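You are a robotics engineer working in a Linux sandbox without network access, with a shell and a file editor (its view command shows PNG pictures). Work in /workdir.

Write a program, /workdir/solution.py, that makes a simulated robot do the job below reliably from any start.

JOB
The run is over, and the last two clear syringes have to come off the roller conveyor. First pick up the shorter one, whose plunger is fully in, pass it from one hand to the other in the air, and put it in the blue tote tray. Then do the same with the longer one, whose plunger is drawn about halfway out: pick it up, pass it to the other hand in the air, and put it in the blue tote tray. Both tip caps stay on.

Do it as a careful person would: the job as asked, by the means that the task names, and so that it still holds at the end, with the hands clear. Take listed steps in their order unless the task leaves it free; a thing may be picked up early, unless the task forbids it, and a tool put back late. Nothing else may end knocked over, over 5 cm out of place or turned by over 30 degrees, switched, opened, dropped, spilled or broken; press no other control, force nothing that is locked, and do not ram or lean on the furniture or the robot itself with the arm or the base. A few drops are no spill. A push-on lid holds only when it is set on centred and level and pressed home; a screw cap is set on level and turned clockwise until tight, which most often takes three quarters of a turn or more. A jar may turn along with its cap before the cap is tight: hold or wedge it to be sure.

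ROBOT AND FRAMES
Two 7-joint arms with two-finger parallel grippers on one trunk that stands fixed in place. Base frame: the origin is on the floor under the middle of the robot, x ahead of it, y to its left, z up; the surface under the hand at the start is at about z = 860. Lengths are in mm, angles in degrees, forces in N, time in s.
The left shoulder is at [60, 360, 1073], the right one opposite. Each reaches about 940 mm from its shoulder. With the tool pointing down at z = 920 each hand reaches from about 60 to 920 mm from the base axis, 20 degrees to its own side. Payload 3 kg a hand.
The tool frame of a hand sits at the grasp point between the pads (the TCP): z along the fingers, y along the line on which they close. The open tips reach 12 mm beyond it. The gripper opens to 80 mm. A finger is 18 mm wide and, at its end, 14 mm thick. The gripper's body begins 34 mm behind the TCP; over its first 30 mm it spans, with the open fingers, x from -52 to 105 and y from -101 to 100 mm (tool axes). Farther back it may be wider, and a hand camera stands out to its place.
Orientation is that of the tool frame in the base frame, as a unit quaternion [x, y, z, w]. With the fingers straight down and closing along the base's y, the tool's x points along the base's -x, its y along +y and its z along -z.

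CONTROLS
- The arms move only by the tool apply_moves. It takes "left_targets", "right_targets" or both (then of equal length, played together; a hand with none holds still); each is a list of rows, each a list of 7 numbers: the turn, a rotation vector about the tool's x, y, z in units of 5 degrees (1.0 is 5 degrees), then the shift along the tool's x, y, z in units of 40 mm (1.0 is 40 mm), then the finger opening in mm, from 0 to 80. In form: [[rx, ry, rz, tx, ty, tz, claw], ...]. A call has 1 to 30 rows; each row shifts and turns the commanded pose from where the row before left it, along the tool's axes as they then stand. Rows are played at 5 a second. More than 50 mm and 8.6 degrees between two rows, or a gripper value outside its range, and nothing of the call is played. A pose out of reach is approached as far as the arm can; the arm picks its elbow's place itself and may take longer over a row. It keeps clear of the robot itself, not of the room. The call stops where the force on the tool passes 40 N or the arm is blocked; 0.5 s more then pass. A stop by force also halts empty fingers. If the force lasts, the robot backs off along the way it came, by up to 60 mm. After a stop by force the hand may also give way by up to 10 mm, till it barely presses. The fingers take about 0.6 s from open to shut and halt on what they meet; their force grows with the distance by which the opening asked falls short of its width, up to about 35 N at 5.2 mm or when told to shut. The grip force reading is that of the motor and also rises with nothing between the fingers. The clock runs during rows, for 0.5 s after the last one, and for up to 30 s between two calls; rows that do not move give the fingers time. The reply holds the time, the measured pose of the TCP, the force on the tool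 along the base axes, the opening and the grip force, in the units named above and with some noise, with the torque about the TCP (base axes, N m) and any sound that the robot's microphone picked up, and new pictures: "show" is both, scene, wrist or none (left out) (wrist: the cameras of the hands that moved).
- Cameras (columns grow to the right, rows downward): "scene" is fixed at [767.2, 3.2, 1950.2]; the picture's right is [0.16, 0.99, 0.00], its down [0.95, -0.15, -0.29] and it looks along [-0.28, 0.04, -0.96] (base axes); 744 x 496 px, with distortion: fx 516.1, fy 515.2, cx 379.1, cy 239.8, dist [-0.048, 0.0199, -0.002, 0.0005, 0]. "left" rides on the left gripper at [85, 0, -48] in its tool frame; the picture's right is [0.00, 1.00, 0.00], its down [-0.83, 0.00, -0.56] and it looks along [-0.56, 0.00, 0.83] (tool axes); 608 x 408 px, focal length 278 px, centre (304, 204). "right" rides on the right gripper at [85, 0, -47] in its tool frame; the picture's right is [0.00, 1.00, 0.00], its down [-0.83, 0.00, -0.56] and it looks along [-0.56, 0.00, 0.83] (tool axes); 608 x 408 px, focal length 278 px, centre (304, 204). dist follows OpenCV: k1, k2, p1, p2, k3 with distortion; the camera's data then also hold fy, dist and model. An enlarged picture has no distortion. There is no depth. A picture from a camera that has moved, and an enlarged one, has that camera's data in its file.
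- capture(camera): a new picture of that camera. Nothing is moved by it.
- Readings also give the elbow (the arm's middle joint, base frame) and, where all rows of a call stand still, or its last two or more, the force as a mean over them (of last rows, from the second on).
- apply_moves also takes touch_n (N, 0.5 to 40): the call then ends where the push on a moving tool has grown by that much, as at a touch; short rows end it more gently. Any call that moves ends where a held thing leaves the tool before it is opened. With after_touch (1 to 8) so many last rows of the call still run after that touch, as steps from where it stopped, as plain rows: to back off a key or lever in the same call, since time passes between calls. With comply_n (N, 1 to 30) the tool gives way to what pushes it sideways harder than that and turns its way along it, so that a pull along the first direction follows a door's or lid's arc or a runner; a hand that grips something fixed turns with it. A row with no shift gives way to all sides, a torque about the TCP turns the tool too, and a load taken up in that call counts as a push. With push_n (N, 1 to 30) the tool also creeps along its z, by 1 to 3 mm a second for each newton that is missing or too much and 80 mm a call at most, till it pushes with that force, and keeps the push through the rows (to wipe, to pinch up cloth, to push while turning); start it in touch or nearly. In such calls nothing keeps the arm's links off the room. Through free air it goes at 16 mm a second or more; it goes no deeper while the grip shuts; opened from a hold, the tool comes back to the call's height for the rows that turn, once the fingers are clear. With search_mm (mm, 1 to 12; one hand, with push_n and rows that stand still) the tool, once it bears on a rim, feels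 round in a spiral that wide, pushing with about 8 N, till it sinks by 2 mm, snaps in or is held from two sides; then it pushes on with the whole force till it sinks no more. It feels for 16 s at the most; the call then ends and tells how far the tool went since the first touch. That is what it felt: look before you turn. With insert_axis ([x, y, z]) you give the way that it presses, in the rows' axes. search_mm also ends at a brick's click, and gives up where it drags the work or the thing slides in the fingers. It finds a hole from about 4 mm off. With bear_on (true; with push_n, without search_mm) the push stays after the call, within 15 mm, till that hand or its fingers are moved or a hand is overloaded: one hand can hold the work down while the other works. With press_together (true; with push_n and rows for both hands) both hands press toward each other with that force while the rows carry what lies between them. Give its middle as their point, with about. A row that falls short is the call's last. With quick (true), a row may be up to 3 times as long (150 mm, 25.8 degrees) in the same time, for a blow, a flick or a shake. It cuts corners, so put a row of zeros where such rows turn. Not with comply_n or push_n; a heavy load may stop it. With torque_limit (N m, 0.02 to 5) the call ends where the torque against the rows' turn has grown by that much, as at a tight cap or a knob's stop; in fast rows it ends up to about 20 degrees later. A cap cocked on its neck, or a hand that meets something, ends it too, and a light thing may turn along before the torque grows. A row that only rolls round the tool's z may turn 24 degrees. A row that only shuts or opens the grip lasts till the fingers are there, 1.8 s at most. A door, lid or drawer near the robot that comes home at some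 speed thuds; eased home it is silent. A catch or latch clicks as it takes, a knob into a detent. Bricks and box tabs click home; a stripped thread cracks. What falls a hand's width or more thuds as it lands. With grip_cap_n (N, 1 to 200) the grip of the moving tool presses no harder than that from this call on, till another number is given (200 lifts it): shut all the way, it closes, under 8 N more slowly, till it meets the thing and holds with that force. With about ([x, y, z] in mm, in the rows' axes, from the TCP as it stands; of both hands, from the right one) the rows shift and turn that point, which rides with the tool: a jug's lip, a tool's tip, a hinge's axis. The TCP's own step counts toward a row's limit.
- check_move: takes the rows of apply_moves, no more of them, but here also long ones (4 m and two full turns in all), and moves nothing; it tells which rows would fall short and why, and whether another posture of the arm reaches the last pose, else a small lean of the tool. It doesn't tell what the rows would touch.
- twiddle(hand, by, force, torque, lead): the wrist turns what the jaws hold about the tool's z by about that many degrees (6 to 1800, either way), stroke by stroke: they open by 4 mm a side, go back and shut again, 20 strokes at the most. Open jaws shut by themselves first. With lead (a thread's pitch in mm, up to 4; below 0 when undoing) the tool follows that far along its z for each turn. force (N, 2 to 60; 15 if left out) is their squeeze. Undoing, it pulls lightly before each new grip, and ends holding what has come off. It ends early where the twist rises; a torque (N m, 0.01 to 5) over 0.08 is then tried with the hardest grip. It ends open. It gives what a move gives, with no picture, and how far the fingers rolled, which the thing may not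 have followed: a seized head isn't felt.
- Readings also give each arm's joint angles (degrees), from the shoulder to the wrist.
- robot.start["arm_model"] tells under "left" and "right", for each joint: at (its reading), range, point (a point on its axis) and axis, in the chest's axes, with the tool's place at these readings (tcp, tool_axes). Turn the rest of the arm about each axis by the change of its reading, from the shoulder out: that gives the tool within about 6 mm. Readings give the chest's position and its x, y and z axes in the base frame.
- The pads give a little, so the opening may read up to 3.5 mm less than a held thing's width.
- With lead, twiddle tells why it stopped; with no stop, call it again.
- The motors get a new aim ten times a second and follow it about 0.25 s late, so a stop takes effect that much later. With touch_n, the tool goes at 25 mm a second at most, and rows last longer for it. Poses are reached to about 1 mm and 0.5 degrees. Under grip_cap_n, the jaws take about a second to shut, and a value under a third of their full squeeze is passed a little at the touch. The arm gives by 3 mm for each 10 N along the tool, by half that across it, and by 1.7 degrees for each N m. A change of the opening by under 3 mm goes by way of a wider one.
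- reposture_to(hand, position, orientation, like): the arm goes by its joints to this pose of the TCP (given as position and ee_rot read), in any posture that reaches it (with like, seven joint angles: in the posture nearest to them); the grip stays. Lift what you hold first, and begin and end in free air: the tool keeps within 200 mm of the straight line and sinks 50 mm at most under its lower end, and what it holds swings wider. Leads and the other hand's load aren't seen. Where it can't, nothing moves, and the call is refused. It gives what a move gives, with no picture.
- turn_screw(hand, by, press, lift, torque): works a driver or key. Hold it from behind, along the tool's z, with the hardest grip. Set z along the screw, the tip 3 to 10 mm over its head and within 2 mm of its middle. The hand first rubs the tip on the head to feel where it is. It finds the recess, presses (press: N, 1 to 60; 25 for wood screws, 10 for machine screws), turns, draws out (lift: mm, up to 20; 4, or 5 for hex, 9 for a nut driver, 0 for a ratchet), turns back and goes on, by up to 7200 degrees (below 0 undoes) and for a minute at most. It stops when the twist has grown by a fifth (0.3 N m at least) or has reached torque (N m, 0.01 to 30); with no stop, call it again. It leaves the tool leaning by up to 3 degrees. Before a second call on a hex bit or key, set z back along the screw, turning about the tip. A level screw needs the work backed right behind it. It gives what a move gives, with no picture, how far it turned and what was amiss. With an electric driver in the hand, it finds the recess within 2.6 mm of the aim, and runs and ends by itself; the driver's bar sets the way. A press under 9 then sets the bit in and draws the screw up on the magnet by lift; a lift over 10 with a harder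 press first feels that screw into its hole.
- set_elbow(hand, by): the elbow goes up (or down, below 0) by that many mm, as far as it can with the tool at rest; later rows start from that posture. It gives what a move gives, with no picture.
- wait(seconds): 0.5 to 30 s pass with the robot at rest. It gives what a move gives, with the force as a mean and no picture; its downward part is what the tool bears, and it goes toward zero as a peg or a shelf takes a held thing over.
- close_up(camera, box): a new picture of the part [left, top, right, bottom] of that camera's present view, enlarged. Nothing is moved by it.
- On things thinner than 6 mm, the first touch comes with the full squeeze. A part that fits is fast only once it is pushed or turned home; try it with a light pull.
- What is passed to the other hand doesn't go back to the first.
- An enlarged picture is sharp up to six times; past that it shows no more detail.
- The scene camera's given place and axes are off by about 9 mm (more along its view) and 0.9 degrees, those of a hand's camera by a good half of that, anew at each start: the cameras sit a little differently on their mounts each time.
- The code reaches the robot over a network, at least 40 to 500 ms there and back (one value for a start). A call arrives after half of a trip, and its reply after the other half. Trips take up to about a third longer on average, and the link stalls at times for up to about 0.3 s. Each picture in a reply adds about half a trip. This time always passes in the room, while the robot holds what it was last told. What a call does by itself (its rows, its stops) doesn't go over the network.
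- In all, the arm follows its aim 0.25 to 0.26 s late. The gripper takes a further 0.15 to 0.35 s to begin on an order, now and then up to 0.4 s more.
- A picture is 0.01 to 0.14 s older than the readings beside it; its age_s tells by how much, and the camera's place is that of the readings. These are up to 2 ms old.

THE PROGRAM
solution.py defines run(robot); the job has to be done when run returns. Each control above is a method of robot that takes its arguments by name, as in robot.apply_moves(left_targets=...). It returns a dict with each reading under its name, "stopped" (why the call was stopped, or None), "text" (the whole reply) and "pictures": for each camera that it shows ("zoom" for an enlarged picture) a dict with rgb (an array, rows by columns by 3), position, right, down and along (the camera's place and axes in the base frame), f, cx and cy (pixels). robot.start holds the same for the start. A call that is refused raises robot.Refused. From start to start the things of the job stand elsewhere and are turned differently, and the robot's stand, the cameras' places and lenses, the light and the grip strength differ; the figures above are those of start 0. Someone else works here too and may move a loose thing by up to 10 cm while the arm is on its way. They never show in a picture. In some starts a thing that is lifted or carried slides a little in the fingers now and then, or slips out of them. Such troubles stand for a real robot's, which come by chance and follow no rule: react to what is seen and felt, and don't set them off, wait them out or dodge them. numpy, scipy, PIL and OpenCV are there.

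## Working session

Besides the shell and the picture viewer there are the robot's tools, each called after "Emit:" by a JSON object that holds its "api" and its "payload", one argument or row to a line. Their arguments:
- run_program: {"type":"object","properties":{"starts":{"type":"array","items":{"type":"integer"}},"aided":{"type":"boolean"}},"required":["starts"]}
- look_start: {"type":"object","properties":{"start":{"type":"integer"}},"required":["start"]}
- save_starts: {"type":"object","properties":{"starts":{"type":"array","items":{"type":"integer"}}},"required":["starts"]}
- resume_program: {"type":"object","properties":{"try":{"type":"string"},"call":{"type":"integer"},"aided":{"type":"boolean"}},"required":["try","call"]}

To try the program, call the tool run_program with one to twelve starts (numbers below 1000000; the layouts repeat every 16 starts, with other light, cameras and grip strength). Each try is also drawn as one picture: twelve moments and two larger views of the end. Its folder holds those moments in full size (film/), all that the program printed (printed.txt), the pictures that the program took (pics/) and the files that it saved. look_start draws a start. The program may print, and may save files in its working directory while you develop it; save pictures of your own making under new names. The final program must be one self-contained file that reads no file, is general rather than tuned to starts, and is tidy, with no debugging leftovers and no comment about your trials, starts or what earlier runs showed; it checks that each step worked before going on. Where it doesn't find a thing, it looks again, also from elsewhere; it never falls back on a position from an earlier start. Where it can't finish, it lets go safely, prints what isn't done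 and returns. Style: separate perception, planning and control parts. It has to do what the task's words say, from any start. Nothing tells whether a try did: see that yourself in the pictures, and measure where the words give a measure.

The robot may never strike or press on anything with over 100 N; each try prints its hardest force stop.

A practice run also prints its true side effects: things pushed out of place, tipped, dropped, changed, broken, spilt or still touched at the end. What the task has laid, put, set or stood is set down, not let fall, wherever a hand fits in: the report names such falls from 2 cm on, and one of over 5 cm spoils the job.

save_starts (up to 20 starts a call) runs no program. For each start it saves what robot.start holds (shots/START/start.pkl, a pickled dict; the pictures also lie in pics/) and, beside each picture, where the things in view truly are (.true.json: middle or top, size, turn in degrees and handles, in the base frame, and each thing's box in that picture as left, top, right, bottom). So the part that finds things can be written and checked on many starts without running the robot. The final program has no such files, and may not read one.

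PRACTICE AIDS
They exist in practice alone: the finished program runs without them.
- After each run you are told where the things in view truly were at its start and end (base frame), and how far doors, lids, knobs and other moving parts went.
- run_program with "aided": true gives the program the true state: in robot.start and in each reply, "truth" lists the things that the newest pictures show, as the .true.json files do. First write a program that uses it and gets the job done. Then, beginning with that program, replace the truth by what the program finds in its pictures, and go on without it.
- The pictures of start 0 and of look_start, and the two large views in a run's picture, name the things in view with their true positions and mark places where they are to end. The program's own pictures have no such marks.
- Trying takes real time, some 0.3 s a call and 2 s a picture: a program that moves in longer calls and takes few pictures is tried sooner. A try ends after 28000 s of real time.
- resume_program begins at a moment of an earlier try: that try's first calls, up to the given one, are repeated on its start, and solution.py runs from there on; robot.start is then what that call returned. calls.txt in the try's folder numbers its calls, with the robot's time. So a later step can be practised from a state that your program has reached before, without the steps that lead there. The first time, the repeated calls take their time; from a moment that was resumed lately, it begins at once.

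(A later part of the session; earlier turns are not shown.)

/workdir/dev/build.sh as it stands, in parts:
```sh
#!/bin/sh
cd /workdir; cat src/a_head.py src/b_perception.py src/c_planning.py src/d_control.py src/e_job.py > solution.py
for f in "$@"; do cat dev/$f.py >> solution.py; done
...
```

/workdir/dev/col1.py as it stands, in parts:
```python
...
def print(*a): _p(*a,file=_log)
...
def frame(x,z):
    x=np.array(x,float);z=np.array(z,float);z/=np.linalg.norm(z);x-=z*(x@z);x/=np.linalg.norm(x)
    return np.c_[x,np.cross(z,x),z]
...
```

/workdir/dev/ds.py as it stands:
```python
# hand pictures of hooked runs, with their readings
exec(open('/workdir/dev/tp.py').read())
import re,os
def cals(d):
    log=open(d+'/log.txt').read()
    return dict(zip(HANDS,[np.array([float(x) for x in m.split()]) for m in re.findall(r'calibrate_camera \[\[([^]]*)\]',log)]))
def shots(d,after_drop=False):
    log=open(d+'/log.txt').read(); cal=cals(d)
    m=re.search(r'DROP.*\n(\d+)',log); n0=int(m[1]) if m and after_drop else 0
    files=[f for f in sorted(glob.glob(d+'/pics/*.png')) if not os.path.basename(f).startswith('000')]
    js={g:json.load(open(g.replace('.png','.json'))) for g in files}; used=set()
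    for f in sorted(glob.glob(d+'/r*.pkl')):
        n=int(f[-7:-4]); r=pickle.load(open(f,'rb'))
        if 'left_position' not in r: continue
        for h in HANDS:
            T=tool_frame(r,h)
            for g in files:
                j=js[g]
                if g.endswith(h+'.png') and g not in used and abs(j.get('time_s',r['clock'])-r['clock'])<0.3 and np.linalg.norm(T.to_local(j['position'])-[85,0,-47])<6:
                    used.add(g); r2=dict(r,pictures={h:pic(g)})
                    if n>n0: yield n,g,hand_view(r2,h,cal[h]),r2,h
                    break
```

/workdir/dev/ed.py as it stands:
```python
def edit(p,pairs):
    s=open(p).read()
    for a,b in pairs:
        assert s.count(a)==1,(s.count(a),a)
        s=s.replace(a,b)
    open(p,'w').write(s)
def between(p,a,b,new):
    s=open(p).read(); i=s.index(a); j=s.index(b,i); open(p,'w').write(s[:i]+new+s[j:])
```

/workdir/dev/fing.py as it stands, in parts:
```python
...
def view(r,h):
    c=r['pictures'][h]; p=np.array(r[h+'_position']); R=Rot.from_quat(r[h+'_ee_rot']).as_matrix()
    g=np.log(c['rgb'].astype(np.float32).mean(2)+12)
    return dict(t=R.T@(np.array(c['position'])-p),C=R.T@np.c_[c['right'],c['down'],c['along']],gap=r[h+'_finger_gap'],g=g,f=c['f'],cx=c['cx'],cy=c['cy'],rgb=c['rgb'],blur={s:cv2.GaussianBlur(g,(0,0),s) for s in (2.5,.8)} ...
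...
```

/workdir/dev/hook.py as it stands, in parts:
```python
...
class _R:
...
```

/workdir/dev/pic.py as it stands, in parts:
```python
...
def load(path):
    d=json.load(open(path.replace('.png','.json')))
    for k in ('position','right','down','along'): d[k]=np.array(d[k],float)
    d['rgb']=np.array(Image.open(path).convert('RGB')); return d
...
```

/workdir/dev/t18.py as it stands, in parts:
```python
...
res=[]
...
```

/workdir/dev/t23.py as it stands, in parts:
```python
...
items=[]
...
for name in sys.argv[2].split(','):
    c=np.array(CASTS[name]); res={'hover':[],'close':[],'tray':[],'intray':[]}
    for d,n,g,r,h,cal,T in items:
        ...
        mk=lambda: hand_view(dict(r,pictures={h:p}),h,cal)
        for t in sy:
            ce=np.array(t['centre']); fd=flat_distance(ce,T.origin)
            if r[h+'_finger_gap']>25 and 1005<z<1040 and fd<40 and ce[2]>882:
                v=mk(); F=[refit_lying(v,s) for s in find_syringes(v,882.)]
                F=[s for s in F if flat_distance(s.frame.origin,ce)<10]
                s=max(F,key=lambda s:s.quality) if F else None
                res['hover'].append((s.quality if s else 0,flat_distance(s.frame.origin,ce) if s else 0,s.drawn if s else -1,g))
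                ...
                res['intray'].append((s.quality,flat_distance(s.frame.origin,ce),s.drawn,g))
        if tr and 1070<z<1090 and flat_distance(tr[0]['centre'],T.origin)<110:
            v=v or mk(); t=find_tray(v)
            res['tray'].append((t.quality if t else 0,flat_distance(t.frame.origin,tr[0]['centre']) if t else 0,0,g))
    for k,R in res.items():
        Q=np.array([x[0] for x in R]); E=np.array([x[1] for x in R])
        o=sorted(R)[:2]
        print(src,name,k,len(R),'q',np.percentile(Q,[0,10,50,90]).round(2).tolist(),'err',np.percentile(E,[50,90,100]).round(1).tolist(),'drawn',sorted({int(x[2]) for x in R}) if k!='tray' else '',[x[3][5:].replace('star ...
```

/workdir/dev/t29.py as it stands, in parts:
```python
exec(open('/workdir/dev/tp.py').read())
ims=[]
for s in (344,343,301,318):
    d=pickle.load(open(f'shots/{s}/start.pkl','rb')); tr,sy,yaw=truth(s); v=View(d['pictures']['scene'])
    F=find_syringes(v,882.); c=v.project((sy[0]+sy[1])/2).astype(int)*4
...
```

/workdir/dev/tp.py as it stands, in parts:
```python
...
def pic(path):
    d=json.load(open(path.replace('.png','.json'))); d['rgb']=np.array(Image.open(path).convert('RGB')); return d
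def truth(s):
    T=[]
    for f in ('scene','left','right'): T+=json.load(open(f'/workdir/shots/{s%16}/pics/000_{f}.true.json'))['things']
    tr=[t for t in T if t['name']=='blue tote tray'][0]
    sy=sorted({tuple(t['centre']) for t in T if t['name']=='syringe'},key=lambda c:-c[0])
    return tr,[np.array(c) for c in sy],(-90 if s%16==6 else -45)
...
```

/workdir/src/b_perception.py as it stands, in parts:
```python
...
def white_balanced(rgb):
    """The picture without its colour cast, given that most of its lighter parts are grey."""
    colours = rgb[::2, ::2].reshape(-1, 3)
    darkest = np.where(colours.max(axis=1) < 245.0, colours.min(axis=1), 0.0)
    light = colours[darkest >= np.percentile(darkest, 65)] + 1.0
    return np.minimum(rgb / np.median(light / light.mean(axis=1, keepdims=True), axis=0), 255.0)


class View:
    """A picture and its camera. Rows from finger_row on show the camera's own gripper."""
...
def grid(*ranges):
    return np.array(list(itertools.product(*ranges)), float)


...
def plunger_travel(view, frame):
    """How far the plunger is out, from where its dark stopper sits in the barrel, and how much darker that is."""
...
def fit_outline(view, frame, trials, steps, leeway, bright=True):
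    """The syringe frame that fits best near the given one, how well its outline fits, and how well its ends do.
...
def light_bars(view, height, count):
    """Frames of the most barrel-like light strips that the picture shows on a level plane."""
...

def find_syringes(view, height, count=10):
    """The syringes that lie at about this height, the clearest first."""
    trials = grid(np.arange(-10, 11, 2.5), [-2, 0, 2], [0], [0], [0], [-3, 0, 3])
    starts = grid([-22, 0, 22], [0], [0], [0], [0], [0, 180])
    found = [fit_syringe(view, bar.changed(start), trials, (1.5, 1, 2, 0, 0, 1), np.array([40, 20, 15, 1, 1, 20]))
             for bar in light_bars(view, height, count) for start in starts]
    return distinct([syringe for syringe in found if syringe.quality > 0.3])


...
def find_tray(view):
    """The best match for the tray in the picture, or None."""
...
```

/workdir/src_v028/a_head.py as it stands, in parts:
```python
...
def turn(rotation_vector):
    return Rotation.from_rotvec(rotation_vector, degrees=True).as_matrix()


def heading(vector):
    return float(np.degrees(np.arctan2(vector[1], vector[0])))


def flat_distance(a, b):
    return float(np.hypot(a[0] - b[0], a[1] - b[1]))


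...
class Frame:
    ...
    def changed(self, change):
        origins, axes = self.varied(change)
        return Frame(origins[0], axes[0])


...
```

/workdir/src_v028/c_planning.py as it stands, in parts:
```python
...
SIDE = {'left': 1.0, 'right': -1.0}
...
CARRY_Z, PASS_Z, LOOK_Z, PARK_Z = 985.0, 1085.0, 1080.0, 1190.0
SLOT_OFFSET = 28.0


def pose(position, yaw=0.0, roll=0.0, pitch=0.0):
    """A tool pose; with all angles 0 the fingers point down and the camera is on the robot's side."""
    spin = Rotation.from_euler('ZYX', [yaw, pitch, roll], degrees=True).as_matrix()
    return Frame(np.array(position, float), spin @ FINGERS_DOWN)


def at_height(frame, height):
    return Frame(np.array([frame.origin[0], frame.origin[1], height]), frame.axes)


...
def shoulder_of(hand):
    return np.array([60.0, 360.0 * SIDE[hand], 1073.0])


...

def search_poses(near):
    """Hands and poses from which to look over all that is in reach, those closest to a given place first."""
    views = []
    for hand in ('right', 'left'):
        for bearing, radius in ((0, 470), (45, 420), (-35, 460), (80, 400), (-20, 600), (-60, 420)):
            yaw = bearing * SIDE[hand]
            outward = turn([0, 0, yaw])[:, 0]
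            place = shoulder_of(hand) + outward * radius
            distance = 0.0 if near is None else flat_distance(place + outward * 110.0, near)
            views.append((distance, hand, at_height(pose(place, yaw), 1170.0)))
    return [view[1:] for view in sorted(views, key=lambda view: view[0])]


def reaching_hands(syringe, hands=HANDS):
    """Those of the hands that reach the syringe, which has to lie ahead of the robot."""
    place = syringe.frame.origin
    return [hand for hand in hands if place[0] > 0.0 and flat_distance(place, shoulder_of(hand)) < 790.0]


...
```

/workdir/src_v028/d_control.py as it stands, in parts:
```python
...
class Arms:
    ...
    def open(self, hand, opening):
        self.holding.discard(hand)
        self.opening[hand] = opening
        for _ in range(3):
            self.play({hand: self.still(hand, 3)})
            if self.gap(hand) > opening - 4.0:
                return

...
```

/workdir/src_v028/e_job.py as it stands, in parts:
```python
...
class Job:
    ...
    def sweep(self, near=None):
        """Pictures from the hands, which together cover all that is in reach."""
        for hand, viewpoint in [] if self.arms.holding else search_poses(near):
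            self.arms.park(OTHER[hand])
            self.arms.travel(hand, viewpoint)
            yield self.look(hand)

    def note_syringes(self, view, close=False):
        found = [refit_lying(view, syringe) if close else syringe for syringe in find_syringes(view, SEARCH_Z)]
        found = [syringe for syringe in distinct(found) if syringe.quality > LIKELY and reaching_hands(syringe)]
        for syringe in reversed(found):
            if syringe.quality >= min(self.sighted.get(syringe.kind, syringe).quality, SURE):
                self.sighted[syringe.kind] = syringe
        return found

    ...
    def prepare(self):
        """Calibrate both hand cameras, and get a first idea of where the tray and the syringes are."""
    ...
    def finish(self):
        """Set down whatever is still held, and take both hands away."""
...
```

View /tmp/m.png

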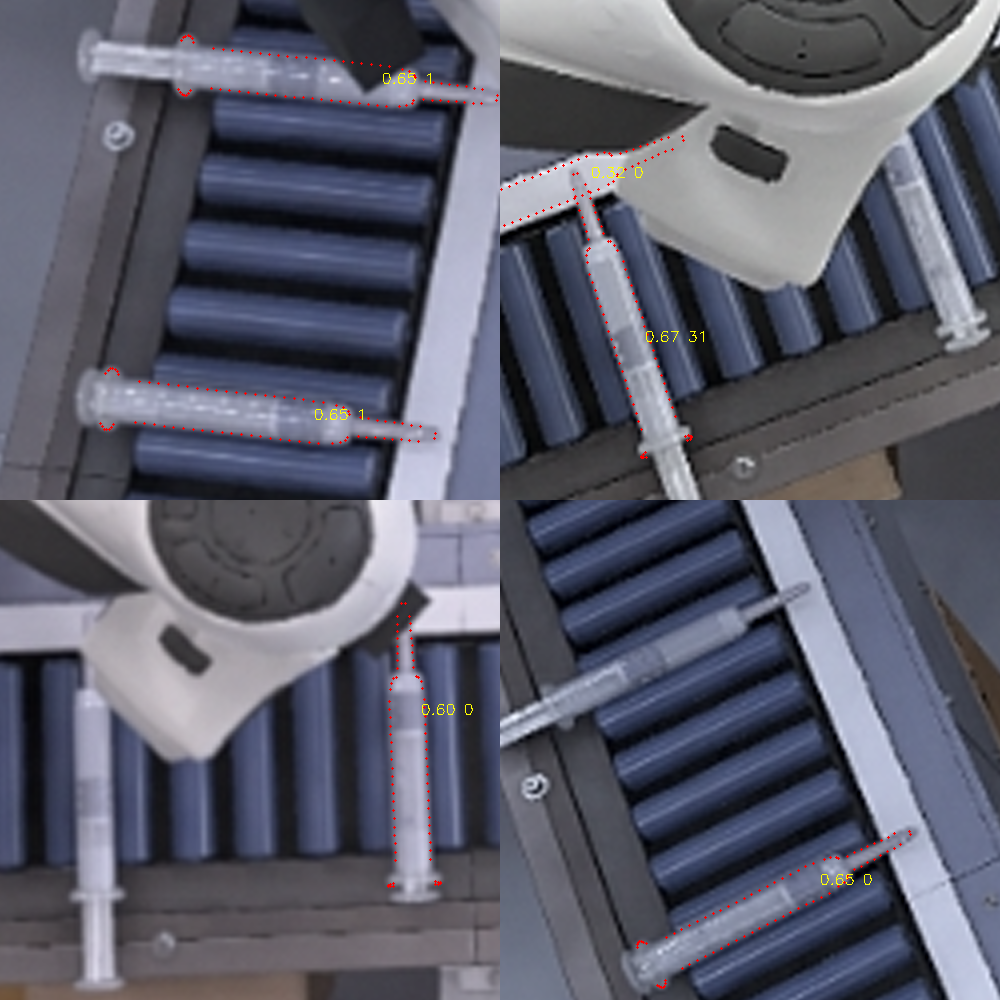

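```bash
cd /workdir; cat > dev/t30.py <<'E'
exec(open('/workdir/dev/tp.py').read())
for s in map(int,sys.argv[1:]):
    d=pickle.load(open(f'shots/{s}/start.pkl','rb')); tr,sy,yaw=truth(s); v=View(d['pictures']['scene'])
    B=light_bars(v,882.,25)
    print(s,sy,[(i,b.origin[:2].round().tolist(),round(heading(b.axes[:,0]))) for i,b in enumerate(B) if min(flat_distance(b.origin,c) for c in sy)<70])
    trials = grid(np.arange(-10, 11, 2.5), [-2, 0, 2], [0], [0], [0], [-3, 0, 3])
    for b in B:
      if flat_distance(b.origin,sy[1])<70:
        for st in grid([-22, 0, 22], [0], [0], [0], [0], [0,180]):
            f,o,e=fit_outline(v,b.changed(st),trials, (1.5, 1, 2, 0, 0, 1), np.array([40, 20, 15, 1, 1, 20]))
            print(' ',st[[0,5]],f.origin,round(o,2),round(e,2),np.round(plunger_travel(v,f),2))
E
python dev/t30.py 318
```

```text
318 [array([ 664., -351.,  890.]), array([ 553., -465.,  890.])] [(5, [698.0, -387.0], 132), (8, [544.0, -397.0], 42), (14, [666.0, -355.0], 138), (15, [566.0, -485.0], 132), (16, [510.0, -433.0], 42), (20, [626.0, -313.0], 42)]
  [-22.   0.] [ 522.7 -419.8  884.6] 0.48 0.09 [22.   0.1]
  [-22. 180.] [ 535.8 -406.9  882.4] 0.48 -0.04 [52.   0.1]
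  [0. 0.] [ 550.4 -391.7  883.5] 0.5 0.15 [45.  0.]
  [  0. 180.] [ 549.2 -394.7  883.2] 0.5 -0.03 [ 6. -0.]
  [22.  0.] [ 559.  -381.9  886.6] 0.48 0.2 [33.  0.]
  [ 22. 180.] [ 565.7 -377.   885.1] 0.51 -0.01 [31.  0.]
  [-22.   0.] [ 581.6 -498.9  882.5] 0.53 0.66 [37.   0.2]
  [-22. 180.] [ 578.5 -498.1  879.5] 0.58 0.37 [21.   0.2]
  [0. 0.] [ 560.5 -480.5  882.8] 0.54 0.11 [9.  0.2]
  [  0. 180.] [ 571.1 -490.9  879.8] 0.68 1.36 [32.   0.2]
  [22.  0.] [ 560.7 -480.   883.5] 0.54 0.09 [9.  0.2]
  [ 22. 180.] [ 563.1 -485.9  878.2] 0.52 0.53 [41.   0.2]
  [-22.   0.] [ 486.2 -456.9  885.8] 0.48 0.13 [9. 0.]
  [-22. 180.] [ 501.9 -442.8  884.5] 0.49 -0.0 [2.  0.2]
  [0. 0.] [ 514.9 -427.6  885.3] 0.49 0.07 [33.   0.1]
  [  0. 180.] [ 511.8 -431.   884.5] 0.49 -0.0 [16.   0.1]
  [22.  0.] [ 522.9 -419.7  884.8] 0.48 0.09 [22.   0.1]
  [ 22. 180.] [ 525.9 -418.8  884.3] 0.49 0.03 [35.   0.1]
```

```bash
cd /workdir; cat > dev/t31.py <<'E'
exec(open('/workdir/dev/tp.py').read())
import os
R=[]
for s in [s for s in sorted(int(x) for x in os.listdir('shots'))]:
    v=View(pic(f'shots/{s}/pics/000_scene.png')); tr,sy,yaw=truth(s)
    B=light_bars(v,882.,40)
    for k,c in enumerate(sy):
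        r=[i for i,b in enumerate(B) if flat_distance(b.origin,c)<55 and abs((heading(b.axes[:,0])-yaw+90)%180-90)<8]
        R.append((r[0] if r else 99,s,k))
print(np.bincount([r[0] for r in R])); print(sorted(R)[-14:])
E
python dev/t31.py
```

```text
[35 59 47 22 10  8  5  2  1  1  0  0  0  0  0  1  1]
[(5, 324, 1), (5, 346, 1), (5, 508, 1), (6, 315, 0), (6, 333, 1), (6, 350, 1), (6, 354, 0), (6, 516, 0), (7, 332, 0), (7, 352, 1), (8, 354, 1), (9, 332, 1), (15, 318, 1), (16, 2, 0)]
```

```bash
cd /workdir; python - <<'E'
import sys; sys.path.insert(0,'dev')
from ed import *
between('src/c_planning.py','def search_poses(near):','def reaching_hands(','''def search_poses(near):
    """Hands and poses from which to look over all that is in reach, those closest to a given place first."""
    views = []
    for hand in ('right', 'left'):
        for (radius, pitch, seen_radius), bearing in itertools.product(SEARCH_RINGS, (0.0, 50.0, -45.0)):
            yaw = bearing * SIDE[hand]
            outward = turn([0, 0, yaw])[:, 0]
            distance = 0.0 if near is None else flat_distance(shoulder_of(hand) + outward * seen_radius, near)
            views.append((distance, hand, at_height(pose(shoulder_of(hand) + outward * radius, yaw, 0.0, pitch), PARK_Z)))
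    return [view[1:] for view in sorted(views, key=lambda view: view[0])]


''')
edit('src/c_planning.py',[("SLOT_OFFSET = 28.0\n","""SLOT_OFFSET = 28.0

# Viewpoints for a search: the tool's distance from the shoulder, its pitch, and the distance that it shows best.
SEARCH_RINGS = ((400.0, 30.0, 420.0), (470.0, 0.0, 640.0))
"""),
("""            views.append((distance, hand, at_height(pose(shoulder_of(hand) + outward * radius, yaw, 0.0, pitch), PARK_Z)))
""","""            viewpoint = pose(shoulder_of(hand) + outward * radius, yaw, pitch=pitch)
            views.append((distance, hand, at_height(viewpoint, PARK_Z)))
""")])
edit('src/b_perception.py',[("def find_syringes(view, height, count=10):","def find_syringes(view, height, count=18):")])
E
grep -n "def search_poses" -A14 src/c_planning.py
cat > dev/sweep.py <<'E'
def run(robot):
    job=Job(_R(robot)); job.prepare()
    for v in job.sweep():
        job.note_syringes(v); find_tray(v)
    job.finish()
E
dev/build.sh hook sweep
```

```text
84:def search_poses(near):
85-    """Hands and poses from which to look over all that is in reach, those closest to a given place first."""
86-    views = []
87-    for hand in ('right', 'left'):
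88-        for (radius, pitch, seen_radius), bearing in itertools.product(SEARCH_RINGS, (0.0, 50.0, -45.0)):
89-            yaw = bearing * SIDE[hand]
90-            outward = turn([0, 0, yaw])[:, 0]
91-            distance = 0.0 if near is None else flat_distance(shoulder_of(hand) + outward * seen_radius, near)
92-            viewpoint = pose(shoulder_of(hand) + outward * radius, yaw, pitch=pitch)
93-            views.append((distance, hand, at_height(viewpoint, PARK_Z)))
94-    return [view[1:] for view in sorted(views, key=lambda view: view[0])]
95-
96-
97-def reaching_hands(syringe, hands=HANDS):
98-    """Those of the hands that reach the syringe, which has to lie ahead of the robot."""
1295 solution.py
```

Emit:
{"api": "run_program", "payload": {
  "starts": [198,348,332],
  "aided": true
}}

```text
start 198: the program ran to its end; ended at 204 s after 32 calls; force stops 0; side effects: none; picture: runs/033_start198/film.png
truly, at the start (base frame, mm): syringe middle [321.0, -668.0, 890.0], turned 0.0 degrees; blue tote tray middle [443.0, -262.0, 883.0], turned -119.0 degrees; syringe middle [163.0, -669.0, 890.0], turned -180.0 degrees; tip cap middle [321.0, -602.0, 891.0], turned 0.0 degrees; syringe plunger middle [321.0, -689.0, 890.0], slid to -0.0 (shut 0.0, open 66.0); tip cap middle [162.0, -603.0, 890.0], turned -180.0 degrees; roller chain middle [147.0, -660.0, 879.0], slid to -0.0 (shut -4.0, open 36.0); batch card middle [580.0, -263.0, 860.0], turned 94.0 degrees; conveyor emergency stop middle [720.0, -342.0, 951.0], slid to 0.0 (shut 0.0, open 8.0); speed dial middle [733.0, -410.0, 933.0], turned to 50.0 degrees (shut 0.0, open 100.0); syringe plunger middle [163.0, -725.0, 890.0], slid to 35.0 (shut 0.0, open 66.0)
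truly, at the end (base frame, mm): syringe middle [321.0, -668.0, 890.0], turned 0.0 degrees; blue tote tray middle [443.0, -262.0, 883.0], turned -119.0 degrees; syringe middle [163.0, -669.0, 890.0], turned -180.0 degrees; tip cap middle [321.0, -602.0, 891.0], turned 0.0 degrees; syringe plunger middle [321.0, -689.0, 890.0], slid to -0.0 (shut 0.0, open 66.0); speed dial middle [733.0, -410.0, 933.0], turned to 50.0 degrees (shut 0.0, open 100.0); conveyor emergency stop middle [720.0, -342.0, 951.0], slid to 0.0 (shut 0.0, open 8.0); batch card middle [580.0, -263.0, 860.0], turned 94.0 degrees; conveyor start button middle [818.0, -520.0, 929.0], slid to -0.0 (shut 0.0, open 4.0); conveyor stop button middle [818.0, -478.0, 929.0], slid to -0.0 (shut 0.0, open 4.0); tip cap middle [162.0, -603.0, 890.0], turned -180.0 degrees; jog button middle [818.0, -436.0, 929.0], slid to -0.0 (shut 0.0, open 4.0)
truly, parts that move: syringe plunger slides from 0 (shut) to 66 (open) mm: -0 at the start, -0 to 35 on the way, -0 at the end; roller chain slides from -4 (shut) to 36 (open) mm: -0 at the start, -0 to -0 on the way, -0 at the end; conveyor emergency stop slides from 0 (shut) to 8 (open) mm: 0 at the start, 0 to 0 on the way, 0 at the end; speed dial turns from 0 (shut) to 100 (open) degrees: 50 at the start, 50 to 50 on the way, 50 at the end; conveyor start button slides from 0 (shut) to 4 (open) mm: -0 at the start, -0 to -0 on the way, -0 at the end; conveyor stop button slides from 0 (shut) to 4 (open) mm: -0 at the start, -0 to -0 on the way, -0 at the end; jog button slides from 0 (shut) to 4 (open) mm: -0 at the start, -0 to -0 on the way, -0 at the end; line main switch turns from 0 (shut) to 90 (open) degrees: 90 at the start, 90 to 90 on the way, 90 at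 the end

start 348: the program ran to its end; ended at 187 s after 32 calls; force stops 0; side effects: none; picture: runs/033_start348/film.png
truly, at the start (base frame, mm): syringe middle [735.0, -281.0, 890.0], turned 45.0 degrees; blue tote tray middle [429.0, 172.0, 882.0], turned -142.0 degrees; syringe middle [623.0, -394.0, 890.0], turned -135.0 degrees; batch card middle [619.0, 202.0, 860.0], turned 139.0 degrees; conveyor emergency stop middle [786.0, 232.0, 951.0], slid to 0.0 (shut 0.0, open 8.0); tip cap middle [688.0, -234.0, 891.0], turned 45.0 degrees; speed dial middle [844.0, 193.0, 933.0], turned to 50.0 degrees (shut 0.0, open 100.0); kitchen scale middle [711.0, 385.0, 869.0], turned 135.0 degrees; kitchen scale tare button middle [733.0, 485.0, 879.0], slid to -0.0 (shut 0.0, open 2.0)
truly, at the end (base frame, mm): syringe middle [735.0, -281.0, 890.0], turned 45.0 degrees; blue tote tray middle [429.0, 172.0, 882.0], turned -142.0 degrees; syringe middle [623.0, -394.0, 890.0], turned -135.0 degrees; roller chain middle [606.0, -399.0, 879.0], slid to -0.0 (shut -4.0, open 36.0); tip cap middle [577.0, -347.0, 890.0], turned -135.0 degrees; syringe plunger middle [663.0, -433.0, 890.0], slid to 35.0 (shut 0.0, open 66.0); kitchen scale middle [711.0, 385.0, 869.0], turned 135.0 degrees
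truly, parts that move: conveyor emergency stop slides from 0 (shut) to 8 (open) mm: 0 at the start, 0 to 0 on the way, 0 at the end; speed dial turns from 0 (shut) to 100 (open) degrees: 50 at the start, 50 to 50 on the way, 50 at the end; kitchen scale tare button slides from 0 (shut) to 2 (open) mm: -0 at the start, -0 to -0 on the way, -0 at the end; roller chain slides from -4 (shut) to 36 (open) mm: -0 at the start, -0 to -0 on the way, -0 at the end; syringe plunger slides from 0 (shut) to 66 (open) mm: 35 at the start, -0 to 35 on the way, 35 at the end; line main switch turns from 0 (shut) to 90 (open) degrees: 90 at the start, 90 to 90 on the way, 90 at the end

start 332: the program ran to its end; ended at 199 s after 32 calls; force stops 0; side effects: none; picture: runs/033_start332/film.png
truly, at the start (base frame, mm): syringe middle [735.0, -281.0, 890.0], turned 45.0 degrees; blue tote tray middle [429.0, 172.0, 882.0], turned -142.0 degrees; syringe middle [623.0, -394.0, 890.0], turned -135.0 degrees; tip cap middle [688.0, -234.0, 891.0], turned 45.0 degrees; batch card middle [619.0, 202.0, 860.0], turned 139.0 degrees; tip cap middle [577.0, -347.0, 890.0], turned -135.0 degrees; conveyor emergency stop middle [786.0, 232.0, 951.0], slid to 0.0 (shut 0.0, open 8.0); kitchen scale middle [711.0, 385.0, 869.0], turned 135.0 degrees; syringe plunger middle [750.0, -296.0, 890.0], slid to -0.0 (shut 0.0, open 66.0)
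truly, at the end (base frame, mm): syringe middle [735.0, -281.0, 890.0], turned 45.0 degrees; blue tote tray middle [429.0, 172.0, 882.0], turned -142.0 degrees; syringe middle [623.0, -394.0, 890.0], turned -135.0 degrees; roller chain middle [606.0, -399.0, 879.0], slid to -0.0 (shut -4.0, open 36.0); tip cap middle [577.0, -347.0, 890.0], turned -135.0 degrees; syringe plunger middle [663.0, -433.0, 890.0], slid to 35.0 (shut 0.0, open 66.0); kitchen scale tare button middle [733.0, 485.0, 879.0], slid to -0.0 (shut 0.0, open 2.0); kitchen scale middle [711.0, 385.0, 869.0], turned 135.0 degrees
truly, parts that move: conveyor emergency stop slides from 0 (shut) to 8 (open) mm: 0 at the start, 0 to 0 on the way, 0 at the end; syringe plunger slides from 0 (shut) to 66 (open) mm: -0 at the start, -0 to 35 on the way, 35 at the end; kitchen scale tare button slides from 0 (shut) to 2 (open) mm: -0 at the start, -0 to -0 on the way, -0 at the end; roller chain slides from -4 (shut) to 36 (open) mm: -0 at the start, -0 to -0 on the way, -0 at the end; line main switch turns from 0 (shut) to 90 (open) degrees: 90 at the start, 90 to 90 on the way, 90 at the end; speed dial turns from 0 (shut) to 100 (open) degrees: 50 at the start, 50 to 50 on the way, 50 at the end
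```

```bash
cd /workdir; for s in 198 348; do grep -v 'truth\|apply . n1 ' runs/033_start$s/log.txt | sed 's/ g[0-9.]* F\[[^]]*\]//; s/{.hand.*}//; s/ p-*[0-9]* d/ d/g' | cut -c1-210; done
```

```text
1 apply l n3 t1.5 p[ 484.7  -23.9 1201.8] J[34  2  8 97  0 81 42] E[ 126  300 1388]   
2 repos l n0 t4.1 p[ 469.5  520.5 1189.8] J[-21 -22   0 124   0  78 -21] E[  19  346 1397]   
3 apply r n3 t6.0 p[ 373.5 -463.8 1156.8] J[-14 -42  -3 144  -2  78 -16] E[ -87 -327 1363]   
4 repos r n0 t7.5 p[ 470.2 -519.9 1189.5] J[-21 -22   0 124   0  78 -21] E[  22 -345 1396]   
   = calibrate_camera [[-2.3 -2.2  2.6  0.   0.  -0.2] 0.69]
   = calibrate_camera [[ 5.5  1.9 11.5  0.   0.  -0.6] 0.69]
6 capture {'camera': 'scene'}
   = find_tray <T[ 444. -251.  905.] yaw151 q0.50>
   = find_syringes [<[ 162.9 -687.5  879.3] yaw-89 d33 q0.63> <[ 322.7 -684.9  873.9] yaw-89 d0 q0.54>]
   = find_syringes [<[ 162.9 -687.5  879.3] yaw-89 d33 q0.63> <[ 324.3 -683.7  877.9] yaw-89 d0 q0.63>]
7 repos r n0 t36.6 p[ 460.3 -360.3 1190.1] J[  0  -9   0 108   0 110   0] E[  96 -360 1398]   
   = find_syringes [<[ 317.  -670.1  886.8] yaw-90 d1 q0.63>]
   = find_tray <T[ 438.8 -263.7  905. ] yaw149 q0.73>
9 repos r n0 t49.2 p[ 317.  -666.5 1189.7] J[-50  -8   0 108   0 110   0] E[  81 -386 1397]   
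   = find_syringes [<[ 158.3 -668.2  884.6] yaw-90 d33 q0.62> <[ 319.1 -667.7  880.3] yaw-90 d0 q0.60>]
   = find_tray <T[ 429.2 -276.1  905. ] yaw151 q0.35>
11 repos r n0 t64.0 p[ 342.5  -77.3 1190.2] J[ 43  -8   2 108   0 110   0] E[  85 -333 1400]   
   = find_syringes []
   = find_tray <T[ 436.9 -263.3  905. ] yaw150 q0.88>
13 repos r n0 t77.9 p[ 529.6 -360.8 1189.7] J[  1 -17  -1 119   0  77   0] E[  50 -361 1401]   
   = find_syringes [<[ 717.  -553.2  883.2] yaw93 d13 q0.35> <[ 755.6 -308.2  876. ] yaw2 d20 q0.32>]
   = find_tray <T[ 438.1 -262.6  905. ] yaw150 q0.46>
15 repos r n0 t91.1 p[ 361.7 -720.  1190.3] J[-51 -17   1 119   0  77   0] E[  54 -348 1399]   
   = find_syringes []
   = find_tray None
17 repos r n0 t106.2 p[ 391.8  -27.  1190.1] J[ 44 -17   1 119   0  77   0] E[  52 -365 1400]   
   = find_syringes []
   = find_tray None
19 repos r n0 t121.0 p[ 469.6 -520.4 1190.6] J[-21 -22   0 124   0  78 -22] E[  22 -348 1400]   
20 repos l n0 t122.7 p[ 460.   359.7 1189.8] J[ -1  -9   1 108   0 110   0] E[  95  356 1397]   
   = find_syringes []
   = find_tray None
22 repos l n0 t135.8 p[ 316.9  666.7 1189.9] J[-52  -9   1 108   0 110   0] E[  83  385 1401]   
   = find_syringes []
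   = find_tray None
24 repos l n0 t150.7 p[ 343.    76.9 1190. ] J[ 42  -8   3 108   0 110   0] E[  84  334 1398]   
   = find_syringes []
   = find_tray None
26 repos l n0 t163.6 p[ 530.4  360.3 1190.1] J[  0 -16   0 119   0  78   0] E[  49  360 1399]   
   = find_syringes []
   = find_tray None
28 repos l n0 t176.9 p[ 361.6  720.  1189.7] J[-50 -16   0 119   0  78   0] E[  55  350 1401]   
   = find_syringes []
   = find_tray None
30 repos l n0 t190.8 p[ 391.8   27.8 1190. ] J[ 43 -17   2 119   0  78   0] E[  50  365 1400]   
   = find_syringes [<[ 254.5 -602.8  886.7] yaw-90 d2 q0.35>]
   = find_tray <T[ 445.3 -250.4  905. ] yaw152 q0.87>
## finish
32 repos l n0 t204.3 p[ 469.7  520.6 1189.7] J[-22 -22   0 124   0  78 -22] E[  18  343 1392]   
1 apply l n3 t1.6 p[ 417.2  389.5 1166.3] J[ -1 -37  -3 139  -2  78  -3] E[ -66  362 1376]   
2 repos l n0 t3.1 p[ 470.   520.4 1190. ] J[-22 -22   0 124   0  78 -21] E[  22  345 1397]   
3 apply r n3 t4.8 p[ 553.7   29.3 1141.5] J[34 12  5 92 -1 76 39] E[ 177 -274 1365]   
4 repos r n0 t7.9 p[ 470.  -519.4 1189.8] J[-21 -22   0 124   0  78 -21] E[  22 -346 1397]   
   = calibrate_camera [[-0.1 -3.8 -8.3  0.   0.  -0.6] 0.65]
   = calibrate_camera [[-4.7  1.8  1.7  0.   0.  -0.6] 0.62]
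6 capture {'camera': 'scene'}
   = find_tray <T[430.9 175.7 905. ] yaw129 q0.72>
   = find_syringes [<[ 633.6 -396.9  876.2] yaw-45 d32 q0.72> <[ 746.  -282.3  874.2] yaw-44 d0 q0.69>]
7 repos r n0 t23.9 p[ 459.9 -360.1 1190. ] J[  0  -9   0 109   0 110   0] E[  95 -361 1395]   
   = find_syringes [<[ 307.1 -649.5  869.9] yaw-44 d13 q0.33> <[ 393.6 -738.4  867.2] yaw-131 d9 q0.31>]
   = find_tray None
9 repos r n0 t36.9 p[ 317.1 -666.7 1190.3] J[-50  -8   0 108   0 110   0] E[  83 -388 1399]   
   = find_syringes [<[ 140.6 -764.6  900.9] yaw45 d19 q0.33>]
   = find_tray None
11 repos r n0 t51.2 p[ 342.6  -77.2 1190. ] J[ 40  -8   5 108   0 110  -1] E[  82 -334 1399]   
   = find_syringes [<[ 628.3 -399.   875. ] yaw-45 d29 q0.33>]
   = find_tray <T[416.3 162.1 905. ] yaw129 q0.39>
13 repos r n0 t63.1 p[ 530.1 -360.  1190.1] J[  0 -16   0 119   0  78   0] E[  51 -360 1400]   
   = find_syringes [<[ 624.7 -393.1  885. ] yaw-45 d35 q0.67> <[ 738.4 -278.5  884. ] yaw-45 d0 q0.58>]
   = find_tray None
15 repos r n0 t76.3 p[ 361.7 -720.5 1190.1] J[-51 -16   1 119   0  78   0] E[  55 -350 1400]   
   = find_syringes []
   = find_tray None
17 repos r n0 t90.5 p[ 391.9  -26.9 1189.9] J[ 43 -16   2 119   1  78   0] E[  52 -364 1398]   
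   = find_syringes [<[ 740.  -280.7  880.2] yaw-45 d4 q0.54>]
   = find_tray <T[425.  166.7 905. ] yaw128 q0.85>
19 repos r n0 t103.0 p[ 470.  -520.1 1189.5] J[-21 -22   0 124   0  78 -22] E[  22 -346 1399]   
20 repos l n0 t104.7 p[ 460.   359.6 1189.6] J[ -1  -9   1 109   0 110   0] E[  94  358 1397]   
   = find_syringes []
   = find_tray <T[431.4 174.9 905. ] yaw129 q0.95>
22 repos l n0 t118.3 p[ 317.   666.7 1190.4] J[-50  -9   0 108   0 110   0] E[  81  384 1395]   
   = find_syringes []
   = find_tray <T[358.9 211.4 905. ] yaw39 q0.30>
24 repos l n0 t132.5 p[ 342.5   76.7 1190.4] J[ 43  -8   2 108   0 110   0] E[  84  334 1399]   
   = find_syringes []
   = find_tray <T[430.7 170.  905. ] yaw129 q0.83>
26 repos l n0 t146.4 p[ 529.6  359.9 1190.3] J[  0 -17   0 119   0  78   0] E[  49  365 1397]   
   = find_syringes [<[868.5 -69.9 890.5] yaw-45 d3 q0.46> <[850.4 -95.9 886.7] yaw-45 d4 q0.43> <[ 831.  -120.4  884.4] yaw-46 d4 q0.41>]
   = find_tray <T[433.1 175.7 905. ] yaw129 q0.46>
28 repos l n0 t158.8 p[ 362.1  720.1 1189.4] J[-51 -16   1 119   0  78   0] E[  57  348 1396]   
   = find_syringes []
   = find_tray None
30 repos l n0 t173.2 p[ 391.9   27.1 1189.6] J[ 43 -16   2 119   0  78   0] E[  49  364 1401]   
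   = find_syringes []
   = find_tray <T[427.3 170.8 905. ] yaw129 q0.55>
## finish
32 repos l n0 t186.8 p[ 469.6  520.5 1190.4] J[-21 -22   0 124   0  78 -22] E[  21  345 1398]   
```

```bash
cd /workdir; python - <<'E'
import sys; sys.path.insert(0,'dev')
from ed import *
edit('dev/t23.py',[("""                F=[s for s in F if flat_distance(s.frame.origin,ce)<10]
""","""                allsy=truth(int(d.split('start')[1]))[1]
                res['false'].append((-max([0]+[s.quality for s in F if min(flat_distance(s.frame.origin,c) for c in allsy)>10]),0,0,g))
                F=[s for s in F if flat_distance(s.frame.origin,ce)<10]
"""),("res={'hover':[],","res={'false':[],'hover':[],")])
E
export OMP_NUM_THREADS=1; (python dev/t23.py src none,pink > /tmp/a.txt 2>&1 &  python dev/t23.py src blue,warm >/tmp/b.txt 2>&1; wait); cat /tmp/a.txt /tmp/b.txt
```

```text
Still running in the background as job /tmp/bash_jobs.1000/8c416a25cc30 (pid 8796).
```

```bash
cat /tmp/a.txt /tmp/b.txt
```

```text
src none false 38 q [-0.46, -0.43, -0.37, 0.0] err [0.0, 0.0, 0.0] drawn [0] ['027_143/064_right.png', '028_139/011_right.png']
src none hover 38 q [0.7, 0.72, 0.77, 0.8] err [1.0, 1.5, 2.2] drawn [0, 1, 31, 32, 33] ['027_140/011_right.png', '028_198/019_right.png']
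src none close 35 q [0.78, 0.84, 0.88, 0.9] err [0.6, 1.5, 2.5] drawn [0, 1, 30, 31, 32] ['025_126/066_right.png', '027_132/015_right.png']
src none tray 71 q [0.56, 0.68, 0.79, 0.91] err [1.7, 3.9, 7.4] drawn  ['025_129/047_left.png', '025_127/103_left.png']
src none intray 69 q [0.81, 0.88, 0.91, 0.93] err [3.1, 4.6, 5.7] drawn [0, 1, 29, 30, 31, 32, 33, 35] ['025_126/106_left.png', '025_126/097_left.png']
src pink false 32 q [-0.46, -0.44, -0.39, 0.0] err [0.0, 0.0, 0.0] drawn [0] ['027_143/064_right.png', '028_139/011_right.png']
src pink hover 32 q [0.68, 0.73, 0.77, 0.79] err [1.0, 1.5, 2.3] drawn [0, 1, 31, 32, 33] ['027_140/011_right.png', '028_166/011_right.png']
src pink close 32 q [0.77, 0.83, 0.88, 0.9] err [0.6, 1.4, 1.9] drawn [0, 1, 30, 31, 32] ['025_126/066_right.png', '027_144/067_right.png']
src pink tray 65 q [0.56, 0.66, 0.77, 0.9] err [1.8, 4.0, 7.7] drawn  ['025_129/047_left.png', '025_127/103_left.png']
src pink intray 64 q [0.8, 0.87, 0.91, 0.93] err [3.2, 4.6, 5.7] drawn [0, 1, 29, 30, 31, 32, 33, 35] ['025_126/106_left.png', '025_126/097_left.png']
src blue false 32 q [-0.45, -0.44, -0.38, 0.0] err [0.0, 0.0, 0.0] drawn [0] ['028_139/011_right.png', '028_166/011_right.png']
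src blue hover 32 q [0.7, 0.72, 0.76, 0.78] err [1.0, 1.5, 2.2] drawn [0, 1, 2, 31, 32, 33] ['027_140/011_right.png', '028_166/011_right.png']
src blue close 32 q [0.42, 0.81, 0.88, 0.9] err [0.7, 1.4, 1.9] drawn [0, 1, 4, 30, 31, 32, 41] ['028_182/015_right.png', '027_144/015_right.png']
src blue tray 65 q [0.57, 0.67, 0.78, 0.91] err [1.8, 3.9, 7.7] drawn  ['025_129/047_left.png', '025_127/103_left.png']
src blue intray 64 q [0.8, 0.87, 0.91, 0.93] err [3.2, 4.6, 5.7] drawn [0, 1, 2, 29, 30, 31, 32, 33, 35] ['025_126/106_left.png', '025_126/097_left.png']
src warm false 32 q [-0.45, -0.44, -0.4, 0.0] err [0.0, 0.0, 0.0] drawn [0] ['028_139/011_right.png', '028_166/011_right.png']
src warm hover 32 q [0.65, 0.72, 0.77, 0.79] err [1.0, 1.5, 2.2] drawn [0, 1, 31, 32, 33] ['027_140/011_right.png', '028_166/011_right.png']
src warm close 32 q [0.43, 0.44, 0.77, 0.88] err [0.7, 1.4, 1.9] drawn [0, 1, 30, 31, 32, 39, 50] ['027_144/015_right.png', '027_143/068_right.png']
src warm tray 65 q [0.56, 0.66, 0.77, 0.9] err [1.8, 4.0, 7.7] drawn  ['025_129/047_left.png', '025_127/103_left.png']
src warm intray 64 q [0.8, 0.87, 0.91, 0.93] err [3.2, 4.6, 5.7] drawn [0, 1, 29, 30, 31, 32, 33, 35] ['025_126/106_left.png', '025_126/097_left.png']
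```

```bash
cd /workdir; python - <<'E'
import sys; sys.path.insert(0,'dev')
from ed import *
edit('src/b_perception.py',[
('''    return np.minimum(rgb / np.median(light / light.mean(axis=1, keepdims=True), axis=0), 255.0)
''','''    balanced = rgb / np.median(light / light.mean(axis=1, keepdims=True), axis=0)
    burnt_out = np.clip((rgb - 235.0) / 15.0, 0.0, 1.0)
    return balanced + burnt_out * (balanced.max(axis=2, keepdims=True) - balanced)
''')])
edit('dev/t23.py',[("for t in sy:\n","for t in sy:\n            if os.environ.get('ONLY') and not 915<z<935: continue\n"),("if tr and 1070","if tr and not os.environ.get('ONLY') and 1070"),("    for k,R in res.items():\n","    for k,R in res.items():\n        if not R: continue\n")])
E
export OMP_NUM_THREADS=1 ONLY=1; (python dev/t23.py src none,pink > /tmp/a.txt 2>&1 &  python dev/t23.py src blue,warm,green >/tmp/b.txt 2>&1; wait); cat /tmp/a.txt /tmp/b.txt; python dev/t18.py 0 2>&1 | tail -5; cat dev/t18.py dev/t19.py
```

```text
src none close 35 q [0.78, 0.84, 0.88, 0.9] err [0.6, 1.4, 1.9] drawn [0, 1, 30, 31, 32] ['025_126/066_right.png', '027_132/015_right.png']
src pink close 32 q [0.77, 0.83, 0.88, 0.9] err [0.6, 1.4, 1.9] drawn [0, 1, 30, 31, 32] ['025_126/066_right.png', '027_144/067_right.png']
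src blue close 32 q [0.78, 0.84, 0.88, 0.9] err [0.6, 1.5, 2.5] drawn [0, 1, 30, 31, 32] ['025_126/066_right.png', '027_144/067_right.png']
src warm close 32 q [0.43, 0.44, 0.77, 0.88] err [0.7, 1.4, 1.9] drawn [0, 1, 30, 31, 32, 39, 50] ['027_144/015_right.png', '027_143/068_right.png']
src green close 32 q [0.78, 0.84, 0.88, 0.9] err [0.6, 1.5, 2.5] drawn [0, 1, 30, 31, 32] ['025_126/066_right.png', '027_132/015_right.png']
exec(open('/workdir/dev/ds.py').read())
exec(open('/workdir/src/c_planning.py').read())
import sys
data=pickle.load(open('dev/held.pkl','rb'))
def old(view,tool,held):
    trials = grid(np.arange(-8, 9, 2), [0], np.arange(-10, 7, 2), [0], np.arange(-12, 13, 3), [0])
    f,q,_=fit_outline(view, tool.carry(held), trials, (1, 0.4, 1, 0, 1, 0.4), np.array([5, 1, 5, 1, 6, 1]))
    return tool.relative(f),q
def new(view,tool,held):
    f=refit_held(view,tool,held); return f,float(f is not held)
res=[]
for d,n,g,h,t,o,ax in data[int(sys.argv[1])::2]:
    r=pickle.load(open(f'{d}/r{n:03d}.pkl','rb')); r['pictures']={h:pic(g)}
    v=hand_view(r,h,cals(d)[h]); T=tool_frame(r,h); s=np.sign(ax[0])
    held=upright(Frame(np.array([o[0],0,2.]),np.diag([s,1,s])))
    t0=time.process_time(); a,qa=old(v,T,held); t1=time.process_time(); b,qb=new(v,T,held); t2=time.process_time()
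    res.append((d,n,h,s,t,a.origin,a.axes[2,0]*57.3,qa,b.origin,b.axes[2,0]*57.3,qb,t1-t0,t2-t1))
pickle.dump(res,open(f'/tmp/res{sys.argv[1]}.pkl','wb'))
import pickle,numpy as np
np.set_printoptions(precision=1,suppress=True,linewidth=170)
R=pickle.load(open('/tmp/res0.pkl','rb'))+pickle.load(open('/tmp/res1.pkl','rb'))
print('time',np.mean([r[-2] for r in R]),np.mean([r[-1] for r in R]))
for name,i in (('old',5),('new',8)):
    q=np.array([r[i+2] for r in R]); print(name,'q<.45',(q<=.45).sum(),np.percentile(q,[1,5,25,50])*100)
    e=np.array([r[i]-r[4] for r in R if r[4] is not None and r[i+2]>.45]); print(np.percentile(e,[0,2,50,98,100],axis=0).T)
for r in sorted(R,key=lambda r:r[:2]):
    if r[10]<.5 or (r[4] is not None and abs(r[8][2]-r[4][2])>4.5): print(r[0][5:],r[1],r[2],r[3],r[4],'|',r[5],'%.0f %.2f'%r[6:8],'|',r[8],'%.0f %.2f'%r[9:11])
```

```bash
cd /workdir; python - <<'E'
exec(open('/workdir/dev/ds.py').read())
ims=[]
for g in ('runs/027_start144/pics/015_right.png','runs/027_start143/pics/068_right.png'):
    p=pic(g); rgb=np.clip(p['rgb']*np.array((1.2,1.02,.75)),0,255).astype(np.float32); p['rgb']=rgb
    v=View(p); w=np.clip((v.whiteness-3.4)/2.2*255,0,255).astype(np.uint8)
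    ims.append(np.hstack([rgb.astype(np.uint8)[:,100:500],np.clip(white_balanced(rgb),0,255).astype(np.uint8)[:,100:500],np.dstack([w]*3)[:,100:500]]))
cv2.imwrite('/tmp/m.png',np.vstack(ims)[...,::-1])
E
python dev/t18.py 1; python dev/t19.py
```

```text
time 0.12525300064670644 0.22362621110179665
old q<.45 6 [39.5 59.7 69.4 74.5]
[[-2.6 -1.7 -0.   3.8  5.4]
 [-2.  -1.5 -0.1  1.   1.2]
 [-1.5 -0.5  1.3  6.3 10.4]]
new q<.45 10 [  0. 100. 100. 100.]
[[-2.6 -1.7 -0.   3.8  5.4]
 [-2.  -1.5 -0.1  1.   1.2]
 [-1.5 -0.7  1.3  5.5  6.3]]
011_start15 56 right -1.0 [20.6 -0.3  0.2] | [20.3  0.4  2.3] 2 0.64 | [21.  0.  2.] 0 0.00
011_start21 28 left -1.0 [-7.4  0.1  1.4] | [-7.8 -0.6  7.6] 3 0.65 | [-7.8 -0.6  7.6] 3 1.00
017_start3 91 right -1.0 [ 40.4   0.  -10.6] | [38.  -0.6 -3.5] -2 0.45 | [38.5  0.   2. ] 0 0.00
017_start3 93 right -1.0 [ 40.1  -0.2 -10.8] | [39.  -0.6 -2. ] -3 0.43 | [38.5  0.   2. ] 0 0.00
019_start8 33 left -1.0 [-10.7   0.6   0.8] | [-7.6  0.5  5.4] 7 0.50 | [-10.1   0.4   5.4] 4 1.00
019_start9 79 right -1.0 [22.1  0.3 -2.8] | [21.5 -0.1 -4.1] 1 0.40 | [20.8  0.   2. ] 0 0.00
020_start0 42 right -1.0 [22.  -0.1  0.7] | [13.1  0.2 -3.2] 0 0.37 | [21.4  0.   2. ] 0 0.00
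020_start1 39 right -1.0 [25.3 -0.   1.5] | [20.7  0.   0.8] 5 0.39 | [22.4  0.   2. ] 0 0.00
020_start14 39 right -1.0 [23.5  0.1  1.6] | [20.  -0.6 -0.8] 5 0.38 | [21.4  0.   2. ] 0 0.00
020_start14 90 left -1.0 [-12.1   0.2   0.9] | [-11.9  -1.2   6.4] 2 0.67 | [-11.9  -1.2   6.4] 2 1.00
021_start10 124 right -1.0 [-9.9 -0.5 -4.2] | [-8.5 -0.6  3.8] 6 0.29 | [-11.1   0.    2. ] 0 0.00
021_start10 126 right -1.0 [-9.8  0.4 -4.2] | [-11.   -0.7   1.4] -6 0.65 | [-11.   -0.7   1.4] -6 1.00
021_start4 53 right -1.0 [-13.    0.3   1.2] | [-11.    0.7   6.3] 3 0.60 | [-11.    0.7   6.3] 3 1.00
021_start4 56 right -1.0 [-13.4  -0.5   2.6] | [-11.4  -0.2   4.6] 2 0.59 | [-11.1   0.    2. ] 0 0.00
021_start6 46 left -1.0 [-12.4   0.2   0.2] | [-11.6   0.2   6.4] 3 0.67 | [-11.6   0.2   6.4] 3 1.00
022_start10 40 left -1.0 [-9.9 -0.2 -0.6] | [-9.7 -0.2  5.7] 4 0.62 | [-9.7 -0.2  5.7] 4 1.00
022_start106 42 left -1.0 [-11.   -0.3   0.9] | [-7.1 -0.6  6.1] 7 0.59 | [-7.1 -0.6  6.1] 7 1.00
022_start106 87 left -1.0 [-8.7  0.5  1.7] | [-5.6  1.  10.6] 9 0.61 | [-10.2   0.    2. ] 0 0.00
```

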